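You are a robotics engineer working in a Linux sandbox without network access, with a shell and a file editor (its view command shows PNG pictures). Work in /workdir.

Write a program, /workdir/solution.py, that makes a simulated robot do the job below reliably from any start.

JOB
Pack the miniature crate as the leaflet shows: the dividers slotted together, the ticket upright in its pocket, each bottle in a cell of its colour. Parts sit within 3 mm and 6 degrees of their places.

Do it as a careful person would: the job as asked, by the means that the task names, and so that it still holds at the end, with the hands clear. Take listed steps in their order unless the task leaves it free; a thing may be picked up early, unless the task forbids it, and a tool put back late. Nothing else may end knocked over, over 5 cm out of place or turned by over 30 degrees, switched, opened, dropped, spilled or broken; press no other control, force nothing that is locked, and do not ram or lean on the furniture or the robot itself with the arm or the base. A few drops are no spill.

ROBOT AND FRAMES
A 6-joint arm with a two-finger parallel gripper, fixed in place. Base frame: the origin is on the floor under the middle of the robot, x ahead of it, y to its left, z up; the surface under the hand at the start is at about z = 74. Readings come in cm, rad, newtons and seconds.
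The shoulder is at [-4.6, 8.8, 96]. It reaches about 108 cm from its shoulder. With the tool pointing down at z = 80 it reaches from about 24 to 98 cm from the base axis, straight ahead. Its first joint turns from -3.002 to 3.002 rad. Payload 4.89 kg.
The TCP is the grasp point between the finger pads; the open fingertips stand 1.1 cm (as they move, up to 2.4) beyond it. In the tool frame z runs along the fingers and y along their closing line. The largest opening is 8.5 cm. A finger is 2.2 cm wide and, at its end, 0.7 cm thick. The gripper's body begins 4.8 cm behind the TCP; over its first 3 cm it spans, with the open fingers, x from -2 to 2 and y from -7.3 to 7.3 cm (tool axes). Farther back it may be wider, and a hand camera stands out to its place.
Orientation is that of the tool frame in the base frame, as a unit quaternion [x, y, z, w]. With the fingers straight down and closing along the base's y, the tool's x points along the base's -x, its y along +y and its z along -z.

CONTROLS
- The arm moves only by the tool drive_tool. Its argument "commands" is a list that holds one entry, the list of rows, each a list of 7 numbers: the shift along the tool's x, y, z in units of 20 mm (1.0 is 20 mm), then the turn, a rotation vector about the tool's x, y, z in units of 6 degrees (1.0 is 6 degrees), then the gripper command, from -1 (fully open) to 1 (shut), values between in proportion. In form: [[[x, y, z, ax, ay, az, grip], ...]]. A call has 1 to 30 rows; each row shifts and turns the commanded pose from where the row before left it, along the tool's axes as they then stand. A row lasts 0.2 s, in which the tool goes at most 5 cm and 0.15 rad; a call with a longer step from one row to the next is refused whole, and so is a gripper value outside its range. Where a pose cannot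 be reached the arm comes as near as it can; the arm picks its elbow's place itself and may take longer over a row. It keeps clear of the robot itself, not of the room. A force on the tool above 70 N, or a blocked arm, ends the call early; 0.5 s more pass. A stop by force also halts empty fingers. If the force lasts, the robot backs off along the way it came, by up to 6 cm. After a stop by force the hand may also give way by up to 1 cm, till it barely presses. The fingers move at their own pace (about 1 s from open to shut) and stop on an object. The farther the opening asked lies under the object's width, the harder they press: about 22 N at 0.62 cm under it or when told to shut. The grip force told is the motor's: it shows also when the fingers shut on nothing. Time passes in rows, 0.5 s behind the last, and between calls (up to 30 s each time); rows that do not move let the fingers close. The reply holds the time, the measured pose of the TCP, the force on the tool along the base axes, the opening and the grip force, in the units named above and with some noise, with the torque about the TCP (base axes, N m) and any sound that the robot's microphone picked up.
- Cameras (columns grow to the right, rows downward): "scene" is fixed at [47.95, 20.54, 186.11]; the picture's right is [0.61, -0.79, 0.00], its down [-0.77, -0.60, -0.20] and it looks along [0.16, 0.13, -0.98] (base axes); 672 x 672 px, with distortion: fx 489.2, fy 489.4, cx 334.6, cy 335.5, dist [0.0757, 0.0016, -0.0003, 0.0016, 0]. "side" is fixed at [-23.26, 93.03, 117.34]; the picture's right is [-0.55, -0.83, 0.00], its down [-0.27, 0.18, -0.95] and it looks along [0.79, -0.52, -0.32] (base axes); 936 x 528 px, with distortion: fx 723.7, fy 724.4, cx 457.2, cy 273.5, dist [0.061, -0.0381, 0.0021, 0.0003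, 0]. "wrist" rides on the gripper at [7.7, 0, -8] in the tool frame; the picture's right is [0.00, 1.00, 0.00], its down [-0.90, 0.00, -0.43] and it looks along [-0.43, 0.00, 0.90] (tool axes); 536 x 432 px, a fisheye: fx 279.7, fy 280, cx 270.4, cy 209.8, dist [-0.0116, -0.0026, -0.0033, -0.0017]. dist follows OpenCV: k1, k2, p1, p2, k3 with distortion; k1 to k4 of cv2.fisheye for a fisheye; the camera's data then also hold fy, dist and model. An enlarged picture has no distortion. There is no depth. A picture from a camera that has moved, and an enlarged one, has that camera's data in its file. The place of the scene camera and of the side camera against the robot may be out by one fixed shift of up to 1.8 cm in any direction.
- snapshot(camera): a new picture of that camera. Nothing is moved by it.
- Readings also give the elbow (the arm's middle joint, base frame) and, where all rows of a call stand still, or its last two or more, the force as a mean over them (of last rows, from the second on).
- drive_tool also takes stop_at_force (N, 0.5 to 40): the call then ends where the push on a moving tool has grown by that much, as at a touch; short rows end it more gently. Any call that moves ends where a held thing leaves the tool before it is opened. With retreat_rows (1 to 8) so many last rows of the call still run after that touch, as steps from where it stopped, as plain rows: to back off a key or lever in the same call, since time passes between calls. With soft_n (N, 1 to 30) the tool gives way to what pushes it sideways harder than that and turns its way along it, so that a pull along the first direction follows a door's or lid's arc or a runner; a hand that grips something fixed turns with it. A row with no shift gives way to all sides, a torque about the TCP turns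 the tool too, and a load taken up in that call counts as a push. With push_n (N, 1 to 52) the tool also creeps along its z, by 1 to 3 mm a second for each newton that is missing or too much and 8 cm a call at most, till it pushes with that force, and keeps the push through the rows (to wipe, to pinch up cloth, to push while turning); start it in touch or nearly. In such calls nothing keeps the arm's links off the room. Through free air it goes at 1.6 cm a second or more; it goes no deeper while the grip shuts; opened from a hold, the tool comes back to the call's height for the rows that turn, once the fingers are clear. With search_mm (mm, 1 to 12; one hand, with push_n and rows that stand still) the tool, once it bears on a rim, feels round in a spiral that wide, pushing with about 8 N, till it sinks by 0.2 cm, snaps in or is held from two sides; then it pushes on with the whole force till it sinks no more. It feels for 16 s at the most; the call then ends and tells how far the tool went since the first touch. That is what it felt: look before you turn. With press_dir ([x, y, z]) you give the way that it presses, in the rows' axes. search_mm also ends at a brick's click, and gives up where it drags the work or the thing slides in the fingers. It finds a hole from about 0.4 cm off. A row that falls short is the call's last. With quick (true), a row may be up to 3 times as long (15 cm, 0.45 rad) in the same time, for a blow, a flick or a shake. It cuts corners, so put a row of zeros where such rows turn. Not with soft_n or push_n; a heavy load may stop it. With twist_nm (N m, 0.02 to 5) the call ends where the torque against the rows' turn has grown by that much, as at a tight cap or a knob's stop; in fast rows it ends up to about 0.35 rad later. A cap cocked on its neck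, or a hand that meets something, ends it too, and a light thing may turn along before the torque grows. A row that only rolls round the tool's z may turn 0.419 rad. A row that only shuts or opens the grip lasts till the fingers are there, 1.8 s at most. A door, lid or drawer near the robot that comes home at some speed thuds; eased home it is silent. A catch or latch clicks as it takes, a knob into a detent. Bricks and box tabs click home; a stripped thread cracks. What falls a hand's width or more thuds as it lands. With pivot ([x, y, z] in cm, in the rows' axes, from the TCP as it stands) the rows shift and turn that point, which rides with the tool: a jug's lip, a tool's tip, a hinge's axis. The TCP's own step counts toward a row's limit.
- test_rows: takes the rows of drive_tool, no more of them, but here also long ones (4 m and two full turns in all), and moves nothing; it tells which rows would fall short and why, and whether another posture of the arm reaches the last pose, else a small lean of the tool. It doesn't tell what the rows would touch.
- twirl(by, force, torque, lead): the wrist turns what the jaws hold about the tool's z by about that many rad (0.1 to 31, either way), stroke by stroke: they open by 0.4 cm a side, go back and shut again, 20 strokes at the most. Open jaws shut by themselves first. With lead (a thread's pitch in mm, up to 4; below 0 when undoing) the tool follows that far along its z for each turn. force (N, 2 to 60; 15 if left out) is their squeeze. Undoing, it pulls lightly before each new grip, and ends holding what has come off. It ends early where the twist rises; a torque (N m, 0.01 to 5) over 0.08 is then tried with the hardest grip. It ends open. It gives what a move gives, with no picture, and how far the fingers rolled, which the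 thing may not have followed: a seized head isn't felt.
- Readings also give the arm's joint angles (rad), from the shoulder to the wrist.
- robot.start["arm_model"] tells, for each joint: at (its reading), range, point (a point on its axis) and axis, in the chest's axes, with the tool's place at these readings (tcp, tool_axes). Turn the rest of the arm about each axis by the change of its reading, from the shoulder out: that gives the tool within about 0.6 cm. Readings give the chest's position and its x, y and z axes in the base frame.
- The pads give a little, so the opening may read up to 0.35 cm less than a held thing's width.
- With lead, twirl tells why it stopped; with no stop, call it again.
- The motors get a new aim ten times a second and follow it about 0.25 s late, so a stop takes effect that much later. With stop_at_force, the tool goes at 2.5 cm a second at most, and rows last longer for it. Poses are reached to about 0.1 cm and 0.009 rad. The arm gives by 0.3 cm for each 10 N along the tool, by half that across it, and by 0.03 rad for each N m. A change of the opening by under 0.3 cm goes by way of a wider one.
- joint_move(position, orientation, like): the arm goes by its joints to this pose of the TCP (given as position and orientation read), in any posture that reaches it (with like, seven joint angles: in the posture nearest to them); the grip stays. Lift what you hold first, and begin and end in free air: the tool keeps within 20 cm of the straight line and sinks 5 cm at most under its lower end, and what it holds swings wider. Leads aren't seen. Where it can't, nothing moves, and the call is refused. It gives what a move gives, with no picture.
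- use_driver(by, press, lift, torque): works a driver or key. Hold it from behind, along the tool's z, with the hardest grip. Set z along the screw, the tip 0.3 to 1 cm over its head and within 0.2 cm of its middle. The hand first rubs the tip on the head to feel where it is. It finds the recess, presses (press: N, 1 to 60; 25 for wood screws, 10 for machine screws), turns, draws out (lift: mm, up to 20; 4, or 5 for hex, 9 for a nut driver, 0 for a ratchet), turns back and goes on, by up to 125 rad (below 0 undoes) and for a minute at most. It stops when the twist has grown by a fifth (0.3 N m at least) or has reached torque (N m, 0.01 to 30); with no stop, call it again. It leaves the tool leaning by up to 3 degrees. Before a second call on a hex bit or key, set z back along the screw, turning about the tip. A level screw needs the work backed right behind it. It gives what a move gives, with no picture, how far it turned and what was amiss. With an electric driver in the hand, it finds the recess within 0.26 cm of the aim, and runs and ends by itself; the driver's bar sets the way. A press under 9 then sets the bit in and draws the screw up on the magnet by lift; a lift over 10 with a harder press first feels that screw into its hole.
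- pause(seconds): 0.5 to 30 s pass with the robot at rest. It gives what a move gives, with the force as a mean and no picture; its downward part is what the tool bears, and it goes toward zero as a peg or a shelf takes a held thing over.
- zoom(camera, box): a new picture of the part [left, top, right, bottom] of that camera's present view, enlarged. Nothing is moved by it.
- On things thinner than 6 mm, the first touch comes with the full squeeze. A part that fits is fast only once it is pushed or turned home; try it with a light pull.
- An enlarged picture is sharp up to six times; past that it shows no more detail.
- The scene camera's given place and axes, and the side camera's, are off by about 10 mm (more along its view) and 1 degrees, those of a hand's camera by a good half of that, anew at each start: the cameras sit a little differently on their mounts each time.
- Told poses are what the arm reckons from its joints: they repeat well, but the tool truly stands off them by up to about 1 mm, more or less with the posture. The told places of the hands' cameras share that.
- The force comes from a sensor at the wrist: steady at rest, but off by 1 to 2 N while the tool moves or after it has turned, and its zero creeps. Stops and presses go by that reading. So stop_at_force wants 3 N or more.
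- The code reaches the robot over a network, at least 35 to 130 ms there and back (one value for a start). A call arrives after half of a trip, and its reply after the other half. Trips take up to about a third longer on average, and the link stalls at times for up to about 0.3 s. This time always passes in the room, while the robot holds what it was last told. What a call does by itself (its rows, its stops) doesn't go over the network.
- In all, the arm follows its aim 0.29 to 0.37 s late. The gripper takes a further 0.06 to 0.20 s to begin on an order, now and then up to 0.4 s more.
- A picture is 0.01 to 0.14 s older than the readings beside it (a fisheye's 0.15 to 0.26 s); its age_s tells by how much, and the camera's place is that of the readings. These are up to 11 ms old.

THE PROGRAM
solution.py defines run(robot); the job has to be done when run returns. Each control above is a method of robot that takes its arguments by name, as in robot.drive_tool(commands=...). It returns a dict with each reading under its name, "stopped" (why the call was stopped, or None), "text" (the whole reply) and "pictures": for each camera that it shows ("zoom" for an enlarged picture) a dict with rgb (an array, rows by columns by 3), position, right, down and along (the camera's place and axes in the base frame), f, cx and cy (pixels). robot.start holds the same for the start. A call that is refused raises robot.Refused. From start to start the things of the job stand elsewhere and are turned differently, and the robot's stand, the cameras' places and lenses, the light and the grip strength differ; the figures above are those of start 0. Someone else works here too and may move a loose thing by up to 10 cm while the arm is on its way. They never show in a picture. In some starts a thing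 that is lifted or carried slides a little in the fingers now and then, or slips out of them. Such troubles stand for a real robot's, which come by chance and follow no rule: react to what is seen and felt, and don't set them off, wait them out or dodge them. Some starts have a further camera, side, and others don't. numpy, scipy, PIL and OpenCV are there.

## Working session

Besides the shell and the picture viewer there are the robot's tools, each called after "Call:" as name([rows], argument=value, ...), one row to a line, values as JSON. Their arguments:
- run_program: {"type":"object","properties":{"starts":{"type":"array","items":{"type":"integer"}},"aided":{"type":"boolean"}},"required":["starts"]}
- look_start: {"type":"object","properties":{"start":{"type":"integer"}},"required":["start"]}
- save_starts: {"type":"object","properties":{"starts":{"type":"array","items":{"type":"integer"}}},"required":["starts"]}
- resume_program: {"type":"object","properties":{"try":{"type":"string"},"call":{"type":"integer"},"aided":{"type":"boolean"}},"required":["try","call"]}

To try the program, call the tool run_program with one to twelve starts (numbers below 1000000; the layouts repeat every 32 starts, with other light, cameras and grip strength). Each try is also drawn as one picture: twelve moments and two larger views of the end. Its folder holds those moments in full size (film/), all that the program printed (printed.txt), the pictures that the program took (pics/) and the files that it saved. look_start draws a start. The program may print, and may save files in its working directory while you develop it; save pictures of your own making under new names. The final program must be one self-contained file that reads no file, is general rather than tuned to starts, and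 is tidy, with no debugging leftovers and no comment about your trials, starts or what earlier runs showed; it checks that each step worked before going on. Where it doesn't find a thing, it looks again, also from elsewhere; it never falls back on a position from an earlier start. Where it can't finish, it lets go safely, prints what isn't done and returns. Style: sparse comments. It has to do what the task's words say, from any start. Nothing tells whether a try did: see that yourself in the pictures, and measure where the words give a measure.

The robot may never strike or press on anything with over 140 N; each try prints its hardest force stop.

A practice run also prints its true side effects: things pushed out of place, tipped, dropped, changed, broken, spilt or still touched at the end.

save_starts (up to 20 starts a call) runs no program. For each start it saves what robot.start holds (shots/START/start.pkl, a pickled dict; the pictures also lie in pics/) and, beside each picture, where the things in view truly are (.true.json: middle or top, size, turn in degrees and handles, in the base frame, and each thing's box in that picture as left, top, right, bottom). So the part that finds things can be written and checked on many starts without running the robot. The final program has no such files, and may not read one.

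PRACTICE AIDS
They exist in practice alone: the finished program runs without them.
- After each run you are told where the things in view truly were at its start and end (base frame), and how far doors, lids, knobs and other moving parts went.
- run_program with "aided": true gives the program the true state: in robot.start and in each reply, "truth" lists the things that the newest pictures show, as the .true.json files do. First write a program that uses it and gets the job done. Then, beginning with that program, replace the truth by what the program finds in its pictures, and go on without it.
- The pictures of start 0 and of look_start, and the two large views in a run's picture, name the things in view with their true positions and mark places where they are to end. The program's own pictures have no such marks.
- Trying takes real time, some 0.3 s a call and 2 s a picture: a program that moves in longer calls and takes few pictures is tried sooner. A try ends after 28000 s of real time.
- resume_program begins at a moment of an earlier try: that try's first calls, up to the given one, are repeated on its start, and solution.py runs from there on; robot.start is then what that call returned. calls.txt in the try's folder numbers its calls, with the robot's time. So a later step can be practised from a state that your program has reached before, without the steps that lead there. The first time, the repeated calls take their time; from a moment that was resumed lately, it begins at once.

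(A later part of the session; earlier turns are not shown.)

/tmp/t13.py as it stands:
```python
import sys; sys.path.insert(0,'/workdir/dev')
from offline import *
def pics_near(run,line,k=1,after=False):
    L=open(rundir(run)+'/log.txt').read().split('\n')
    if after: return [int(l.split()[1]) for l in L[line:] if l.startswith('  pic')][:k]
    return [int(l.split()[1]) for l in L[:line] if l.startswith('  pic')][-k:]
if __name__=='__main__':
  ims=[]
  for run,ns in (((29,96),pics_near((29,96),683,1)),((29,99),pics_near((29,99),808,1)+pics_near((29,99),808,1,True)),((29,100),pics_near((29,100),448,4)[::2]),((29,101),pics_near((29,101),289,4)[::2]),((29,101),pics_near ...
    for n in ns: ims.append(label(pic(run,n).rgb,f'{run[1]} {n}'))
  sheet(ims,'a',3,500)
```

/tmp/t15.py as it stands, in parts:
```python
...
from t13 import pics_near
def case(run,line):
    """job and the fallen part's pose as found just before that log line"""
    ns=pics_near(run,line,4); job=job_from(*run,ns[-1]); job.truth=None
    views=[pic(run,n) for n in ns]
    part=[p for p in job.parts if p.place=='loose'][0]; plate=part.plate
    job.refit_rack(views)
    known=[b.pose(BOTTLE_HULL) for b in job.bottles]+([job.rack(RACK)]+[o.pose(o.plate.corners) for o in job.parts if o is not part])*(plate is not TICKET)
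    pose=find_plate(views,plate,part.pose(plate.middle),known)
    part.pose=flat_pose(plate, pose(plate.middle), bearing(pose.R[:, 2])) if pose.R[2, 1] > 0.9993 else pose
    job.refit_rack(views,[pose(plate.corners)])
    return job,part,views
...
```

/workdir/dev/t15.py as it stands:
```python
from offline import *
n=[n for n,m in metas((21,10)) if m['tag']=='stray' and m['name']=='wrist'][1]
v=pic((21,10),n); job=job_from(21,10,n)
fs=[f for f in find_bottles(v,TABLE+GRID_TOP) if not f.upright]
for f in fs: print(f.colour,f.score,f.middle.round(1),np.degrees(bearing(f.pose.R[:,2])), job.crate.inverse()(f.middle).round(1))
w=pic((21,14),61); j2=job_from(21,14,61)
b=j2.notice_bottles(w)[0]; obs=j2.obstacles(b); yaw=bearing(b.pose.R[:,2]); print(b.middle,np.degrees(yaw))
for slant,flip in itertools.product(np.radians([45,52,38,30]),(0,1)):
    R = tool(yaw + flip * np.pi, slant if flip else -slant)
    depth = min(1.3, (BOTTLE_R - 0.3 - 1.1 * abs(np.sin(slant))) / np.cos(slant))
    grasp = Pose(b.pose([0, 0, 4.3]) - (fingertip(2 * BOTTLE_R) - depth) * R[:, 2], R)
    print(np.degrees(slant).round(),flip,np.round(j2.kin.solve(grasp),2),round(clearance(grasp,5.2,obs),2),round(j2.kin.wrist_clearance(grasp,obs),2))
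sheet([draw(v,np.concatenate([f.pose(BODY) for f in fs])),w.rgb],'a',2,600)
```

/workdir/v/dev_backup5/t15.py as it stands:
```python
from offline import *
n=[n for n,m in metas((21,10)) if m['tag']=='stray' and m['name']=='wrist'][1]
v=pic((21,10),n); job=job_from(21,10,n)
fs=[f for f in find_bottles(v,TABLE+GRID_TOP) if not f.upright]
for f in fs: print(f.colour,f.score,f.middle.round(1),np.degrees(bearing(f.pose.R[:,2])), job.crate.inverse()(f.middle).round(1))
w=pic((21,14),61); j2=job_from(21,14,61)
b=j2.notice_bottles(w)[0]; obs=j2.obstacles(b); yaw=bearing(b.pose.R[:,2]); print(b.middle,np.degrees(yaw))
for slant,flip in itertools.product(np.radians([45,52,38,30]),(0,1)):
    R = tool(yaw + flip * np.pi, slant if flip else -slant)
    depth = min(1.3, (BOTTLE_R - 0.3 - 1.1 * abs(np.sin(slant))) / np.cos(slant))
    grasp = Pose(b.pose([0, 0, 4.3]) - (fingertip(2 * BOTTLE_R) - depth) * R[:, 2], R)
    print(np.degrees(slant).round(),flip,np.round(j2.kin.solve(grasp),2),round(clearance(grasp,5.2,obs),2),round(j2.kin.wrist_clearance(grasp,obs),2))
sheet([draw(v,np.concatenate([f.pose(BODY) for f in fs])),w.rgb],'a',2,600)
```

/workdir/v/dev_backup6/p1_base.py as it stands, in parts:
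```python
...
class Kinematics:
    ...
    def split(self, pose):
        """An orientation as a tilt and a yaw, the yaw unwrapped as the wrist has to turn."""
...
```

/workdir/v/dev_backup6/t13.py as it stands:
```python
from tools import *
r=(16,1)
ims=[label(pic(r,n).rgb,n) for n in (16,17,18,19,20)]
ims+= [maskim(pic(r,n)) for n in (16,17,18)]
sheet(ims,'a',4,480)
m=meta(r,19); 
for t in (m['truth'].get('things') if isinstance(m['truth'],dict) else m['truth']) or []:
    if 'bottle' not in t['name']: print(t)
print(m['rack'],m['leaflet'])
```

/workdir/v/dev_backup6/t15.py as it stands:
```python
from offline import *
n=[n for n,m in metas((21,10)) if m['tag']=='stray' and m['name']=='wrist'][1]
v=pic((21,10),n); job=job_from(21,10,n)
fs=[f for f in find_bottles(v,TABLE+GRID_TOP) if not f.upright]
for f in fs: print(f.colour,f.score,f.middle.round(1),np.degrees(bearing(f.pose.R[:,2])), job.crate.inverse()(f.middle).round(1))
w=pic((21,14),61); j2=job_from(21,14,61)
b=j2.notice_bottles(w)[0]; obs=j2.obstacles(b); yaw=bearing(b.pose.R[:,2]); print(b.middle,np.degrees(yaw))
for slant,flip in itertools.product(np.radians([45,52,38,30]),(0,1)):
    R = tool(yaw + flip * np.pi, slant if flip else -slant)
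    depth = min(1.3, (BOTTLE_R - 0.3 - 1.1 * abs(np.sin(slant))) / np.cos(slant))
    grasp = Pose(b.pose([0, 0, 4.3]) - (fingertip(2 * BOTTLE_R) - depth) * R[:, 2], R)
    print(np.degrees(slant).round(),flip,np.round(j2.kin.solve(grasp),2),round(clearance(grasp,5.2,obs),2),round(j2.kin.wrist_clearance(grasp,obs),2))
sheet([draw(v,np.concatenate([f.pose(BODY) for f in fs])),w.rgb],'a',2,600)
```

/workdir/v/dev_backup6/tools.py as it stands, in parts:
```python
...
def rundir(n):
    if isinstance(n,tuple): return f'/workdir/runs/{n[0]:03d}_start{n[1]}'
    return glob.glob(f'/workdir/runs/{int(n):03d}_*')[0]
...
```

View /workdir/v/a.png

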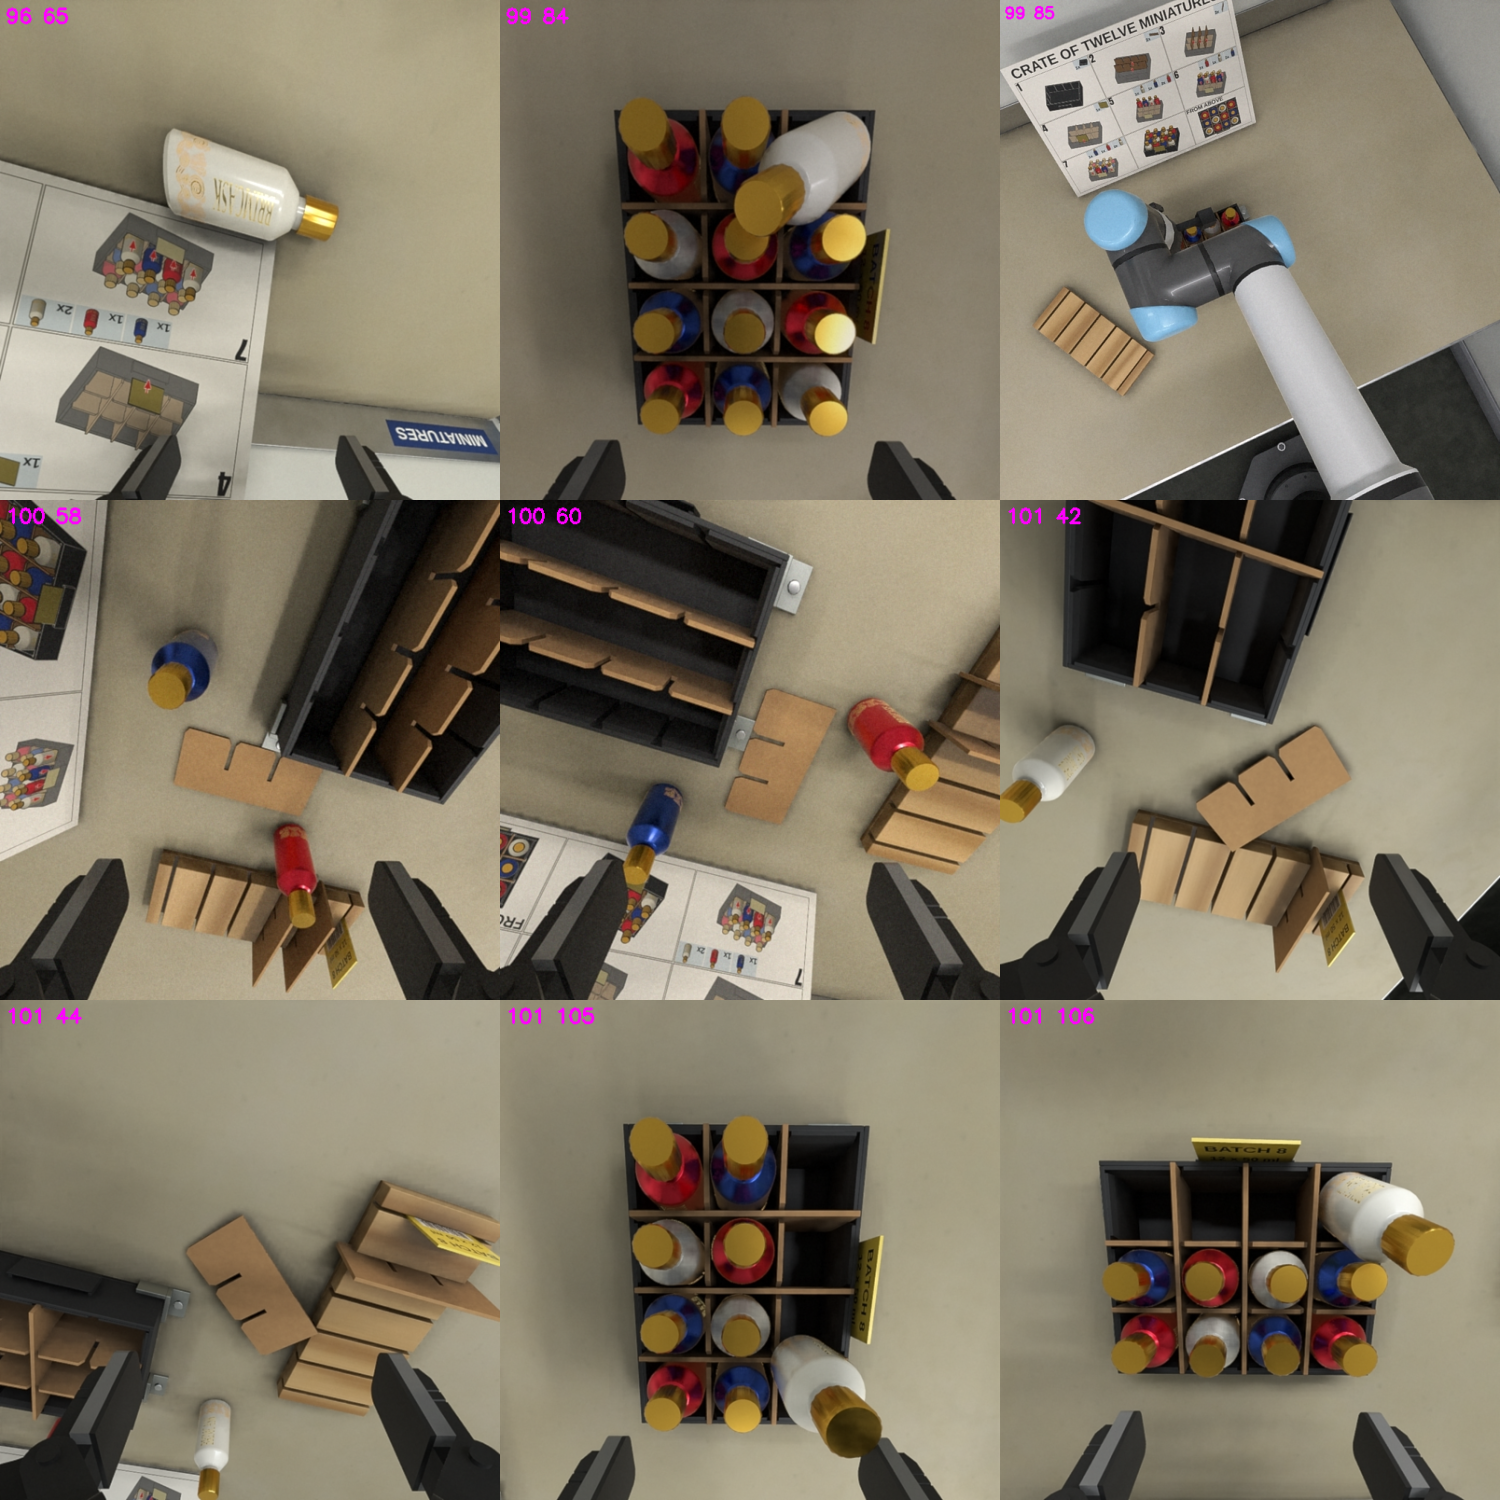

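```bash
cd /workdir/dev; grep -E "^(  pic|find_plate|NOTE|rack refit)" /workdir/runs/026_start13/log.txt | tail -22 | cut -c1-130; python - <<'EOF'
s=open('/tmp/t15.py').read()
s=s.replace("ns=pics_near(run,line,4);","ns=pics_near(run,line,k);").replace("def case(run,line)","def case(run,line,k=4)").replace("part.pose(plate.middle),known)","job.rack([float(x) for x in open(rundir(run)+'/log.txt').read().split('\\n')[line].split('[')[1].split(']')[0].split()]),known)")
open('/tmp/t15.py','w').write(s)
EOF
python /tmp/t15.py 2>&1 | sed 's/np.float64//g'
```

```text
  pic 1 scene crate call 1
  pic 2 wrist crate call 3
  pic 3 wrist crate call 5
  pic 4 wrist crate call 7
  pic 5 wrist crate call 9
  pic 6 wrist crate call 11
  pic 7 wrist crate call 13
  pic 8 wrist leaflet call 15
  pic 9 wrist leaflet call 16
  pic 10 scene rack call 17
  pic 11 wrist rack call 19
  pic 12 scene survey call 20
  pic 13 wrist long divider hover call 22
  pic 14 wrist fallen call 31
  pic 15 wrist fallen call 33
  pic 16 wrist fallen call 35
rack refit [-0.15  0.01  0.    0.    0.   -0.  ] 0.4
find_plate 37.3 [48.09, 80.61, 75.95, 2.32, -0.06, 1.94] [ 0.02  0.03  0.03  0.08 -0.    0.  ] 0.93 330
NOTE found long divider [-0.4 12.3  2. ] slope -26.0 roll 0.07
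rack refit [-0.   -0.01  0.    0.    0.    0.  ] 0.71
find_plate 10.5 [48.29, 80.73, 76.51, 2.15, 0.0, -0.09] [-0.09 -0.59 -2.36  0.04  0.25 -0.05] 0.19 107
Traceback (most recent call last):
  File "/tmp/t15.py", line 17, in <module>
    job,part,views=case(run,line)
                   ~~~~^^^^^^^^^^
  File "/tmp/t15.py", line 12, in case
    part.pose=flat_pose(plate, pose(plate.middle), bearing(pose.R[:, 2])) if pose.R[2, 1] > 0.9993 else pose
                                                                             ^^^^^^
AttributeError: 'NoneType' object has no attribute 'R'
```

```bash
cd /workdir/dev; sed -i 's/job,part,views=case(run,line)$/job,part,views=case(run,line,3)/' /tmp/t15.py; python /tmp/t15.py 2>&1 | sed 's/np.float64//g'
```

```text
find_plate 37.8 [48.09, 80.59, 75.97, 2.32, -0.07, 1.93] [ 0.03  0.02  0.04  0.09 -0.01 -0.  ] 0.93 327
ways ['-0.43 0.35', '0.43 1.00']
radius 90.95951489270777 leaflet frame [[-25.2  -3.   -4.2]
 [-25.2  -7.7  -1.6]
 [-42.   -2.2  -3.1]
 [-42.   -7.   -0.5]]
[-1.7  1.9  0. ] gap 0.24 0.17 [(False, (-0.9), (9.4)), (True, (1.2), (9.4)), (True, (0.7), (9.4)), (True, (0.7), (9.4))]
[ 1.7 -1.9 -0. ] gap 0.24 0.12 [(True, (1.4), (11.7)), (True, (1.4), (11.7)), (True, (0.9), (11.7)), (True, (0.9), (11.7))]
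[-2.6  2.8  0. ] gap 0.24 0.06 [(False, (-1.0), (9.4)), (True, (1.0), (9.4)), (True, (0.7), (9.4)), (True, (0.7), (9.4))]
[ 2.6 -2.8 -0. ] gap 0.24 0.09 [(True, (0.3), (11.5)), (True, (0.3), (11.5)), (True, (0.5), (11.5)), (True, (0.5), (11.5))]
[-3.3  3.6  0. ] gap 0.24 0.09 [(False, (-1.0), (9.4)), (True, (0.9), (9.4)), (True, (0.7), (9.4)), (True, (0.7), (9.4))]
[ 3.3 -3.6 -0. ] gap 0.24 0.19 [(True, (-0.0), (11.4)), (True, (-0.0), (11.4)), (True, (-0.0), (11.4)), (True, (-0.0), (11.4))]
[-4.   4.4  0. ] gap 0.24 0.06 [(False, (-1.1), (9.3)), (True, (0.8), (9.3)), (True, (0.6), (9.3)), (True, (0.6), (9.3))]
[ 4.  -4.4 -0. ] gap 0.24 0.08 [(True, (-0.2), (11.4)), (True, (-0.2), (11.4)), (True, (-0.0), (11.4)), (True, (-0.0), (11.4))]
[-11.2  12.2   0. ] gap 0.24 0.07 [(False, (-0.2), (11.7)), (True, (-0.2), (11.7)), (True, (0.0), (11.7)), (True, (0.0), (11.7))]
[ 11.2 -12.2  -0. ] gap 0.24 0.15 [(False, (-0.1), (11.4)), (True, (-0.1), (11.4)), (True, (-0.0), (11.4)), (True, (-0.0), (11.4))]
```

```bash
cd /workdir/dev; cat mkr.py; cat x_common.py; ls x_*.py; grep -n "pic" /workdir/runs/029_start96/log.txt | sed -n 62,68p
```

```text
"""mkr.py RUN START META X.py...: an experiment that restores the job's state from a picture's meta; resume at that picture's call"""
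import sys,pickle,base64,os,numpy as np,glob
run,start,n=map(int,sys.argv[1:4])
m=pickle.load(open(f'/workdir/runs/{run:03d}_start{start}/meta_{n:03d}.pkl','rb'))
s=pickle.load(open(f'/workdir/shots/{start}/start.pkl','rb'))
tables={}
errors={}
for f in sorted(glob.glob(f'/workdir/runs/{run:03d}_start{start}/meta_*.pkl'))[:n]:
    k=pickle.load(open(f,'rb')); tables[k['name']]=k['table']; errors[k['name']]=k['error']
for p in s['pictures'].values(): p['rgb']=p['rgb'].shape
def plain(x):
    if isinstance(x,dict): return {k:plain(v) for k,v in x.items()}
    if isinstance(x,(list,tuple)): return [plain(v) for v in x]
    if isinstance(x,(np.ndarray,np.generic)): return x.tolist()
    return x
m.pop('truth'); m.pop('pic'); s.pop('text',None); s.pop('truth',None)
src=''.join(open(f'/workdir/dev/{f}.py').read() for f in ('p1_base','p2_shapes','p3_vision','p4_bench','p5_job','p6_job'))
src+=f'''

STATE = {plain((s,m,tables,errors))!r}
def restored(robot):
    s, m, tables, errors = STATE
    now = robot.start
    robot = Counted(robot)
    for p in s['pictures'].values(): p['rgb'] = np.zeros(p['rgb'], np.uint8)
    robot.start = s
    robot.calls = m['call']
    job = Job(robot)
    P = lambda p: None if p is None else Pose(*p)
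    job.table = {{k: np.array(v) for k, v in tables.items()}}; job.error = {{k: np.array(v) for k, v in errors.items()}}
    job.crate, job.rack, job.leaflet = P(m['crate']), P(m['rack']), P(m['leaflet'])
    job.front = job.crate if job.crate.R[:, 1] @ job.crate.p > 0 else job.crate * HALF_TURN
    for part, (place, pose) in zip(job.parts, m['parts']): part.place, part.pose = place, P(pose)
    job.bottles = [Bottle(c, P(p)) for c, p in m['bottles']]
    job.packed = {{k: Bottle(c, Pose(job.crate(CELLS[k]))) for k, c in m['packed'].items()}}
    job.arm.note(now if 'position' in now else robot.pause(seconds=0.5)); job.arm.aim = job.arm.pose; job.arm.opening = min(8.5, job.arm.width)
    job.truth = None
    return job
'''
src+=''.join('\n\n'+open(a).read() for a in sys.argv[4:])
open('/workdir/solution.py','w').write(src); compile(src,'s','exec'); print('resume at call',m['call'])
HOMES = [[30.48, 50.64, 106.21], [20.53, 49.43, 107.94], [54.79, 11.68, 102.02], [8.44, 48.1, 105.53], [5.67, 49.42, 102.11], [0.83, 45.22, 101.77], [53.98, 15.22, 105.59], [44.63, 27.65, 100.51], [54.28, 27.56, 99.64], [62.6, 6.53, 100.75], [53.46, 4.62, 107.92], [31.3, 40.09, 109.55], [-0.32, 50.82, 103.99], [54.51, 12.94, 106.11], [40.26, 27.91, 108.34], [33.56, 39.16, 99.47]]

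def layout_of(robot):
    return int(np.linalg.norm(np.array(HOMES) - robot.start['position'], axis=1).argmin())

def things_of(job):
    return (job.truth.get('things') if isinstance(job.truth, dict) else job.truth) or []

def drop(job, part, towards, height, shift=(0, 0), turn=0.0):
    """towards: +1 falls to the rack's +y"""
    job.pick_plate(part)
    h = part.plate.height
    foot = job.rack * Pose([shift[0], part.slot.p[1] + shift[1] + 0.35 * towards, RACK_TOP + height], rot([0, 0, turn]) @ rot([-0.25 * towards, 0, 0]))
    goal = foot * Pose([0, 0, h])
    if goal.R[:, 0] @ part.pose.R[:, 0] < 0:
        goal = goal * standing(0, 0, 0, np.pi)
    if max(map(abs, shift)) > 0.5 or turn:
        job.travel(goal * job.held.inverse())
    job.arm.move(job.kin.eased(goal * job.held.inverse()), step=1.0, rest=1)
    job.load = job.held = None
    job.arm.fingers(1.6)
    job.arm.move(job.kin.eased(job.arm.aim.shifted(7 * UP)), step=2.0)
x_common.py
x_drop.py
x_falls.py
x_inject.py
x_inner.py
x_move.py
x_pinch.py
656:  pic 62 wrist bottle placed call 347
660:  pic 63 wrist bottle hover call 349
676:  pic 64 wrist bottle placed call 360
680:  pic 65 wrist bottle hover call 362
687:  pic 66 wrist bottle hover call 365
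703:  pic 67 wrist bottle placed call 376
707:  pic 68 wrist bottle hover call 378
```

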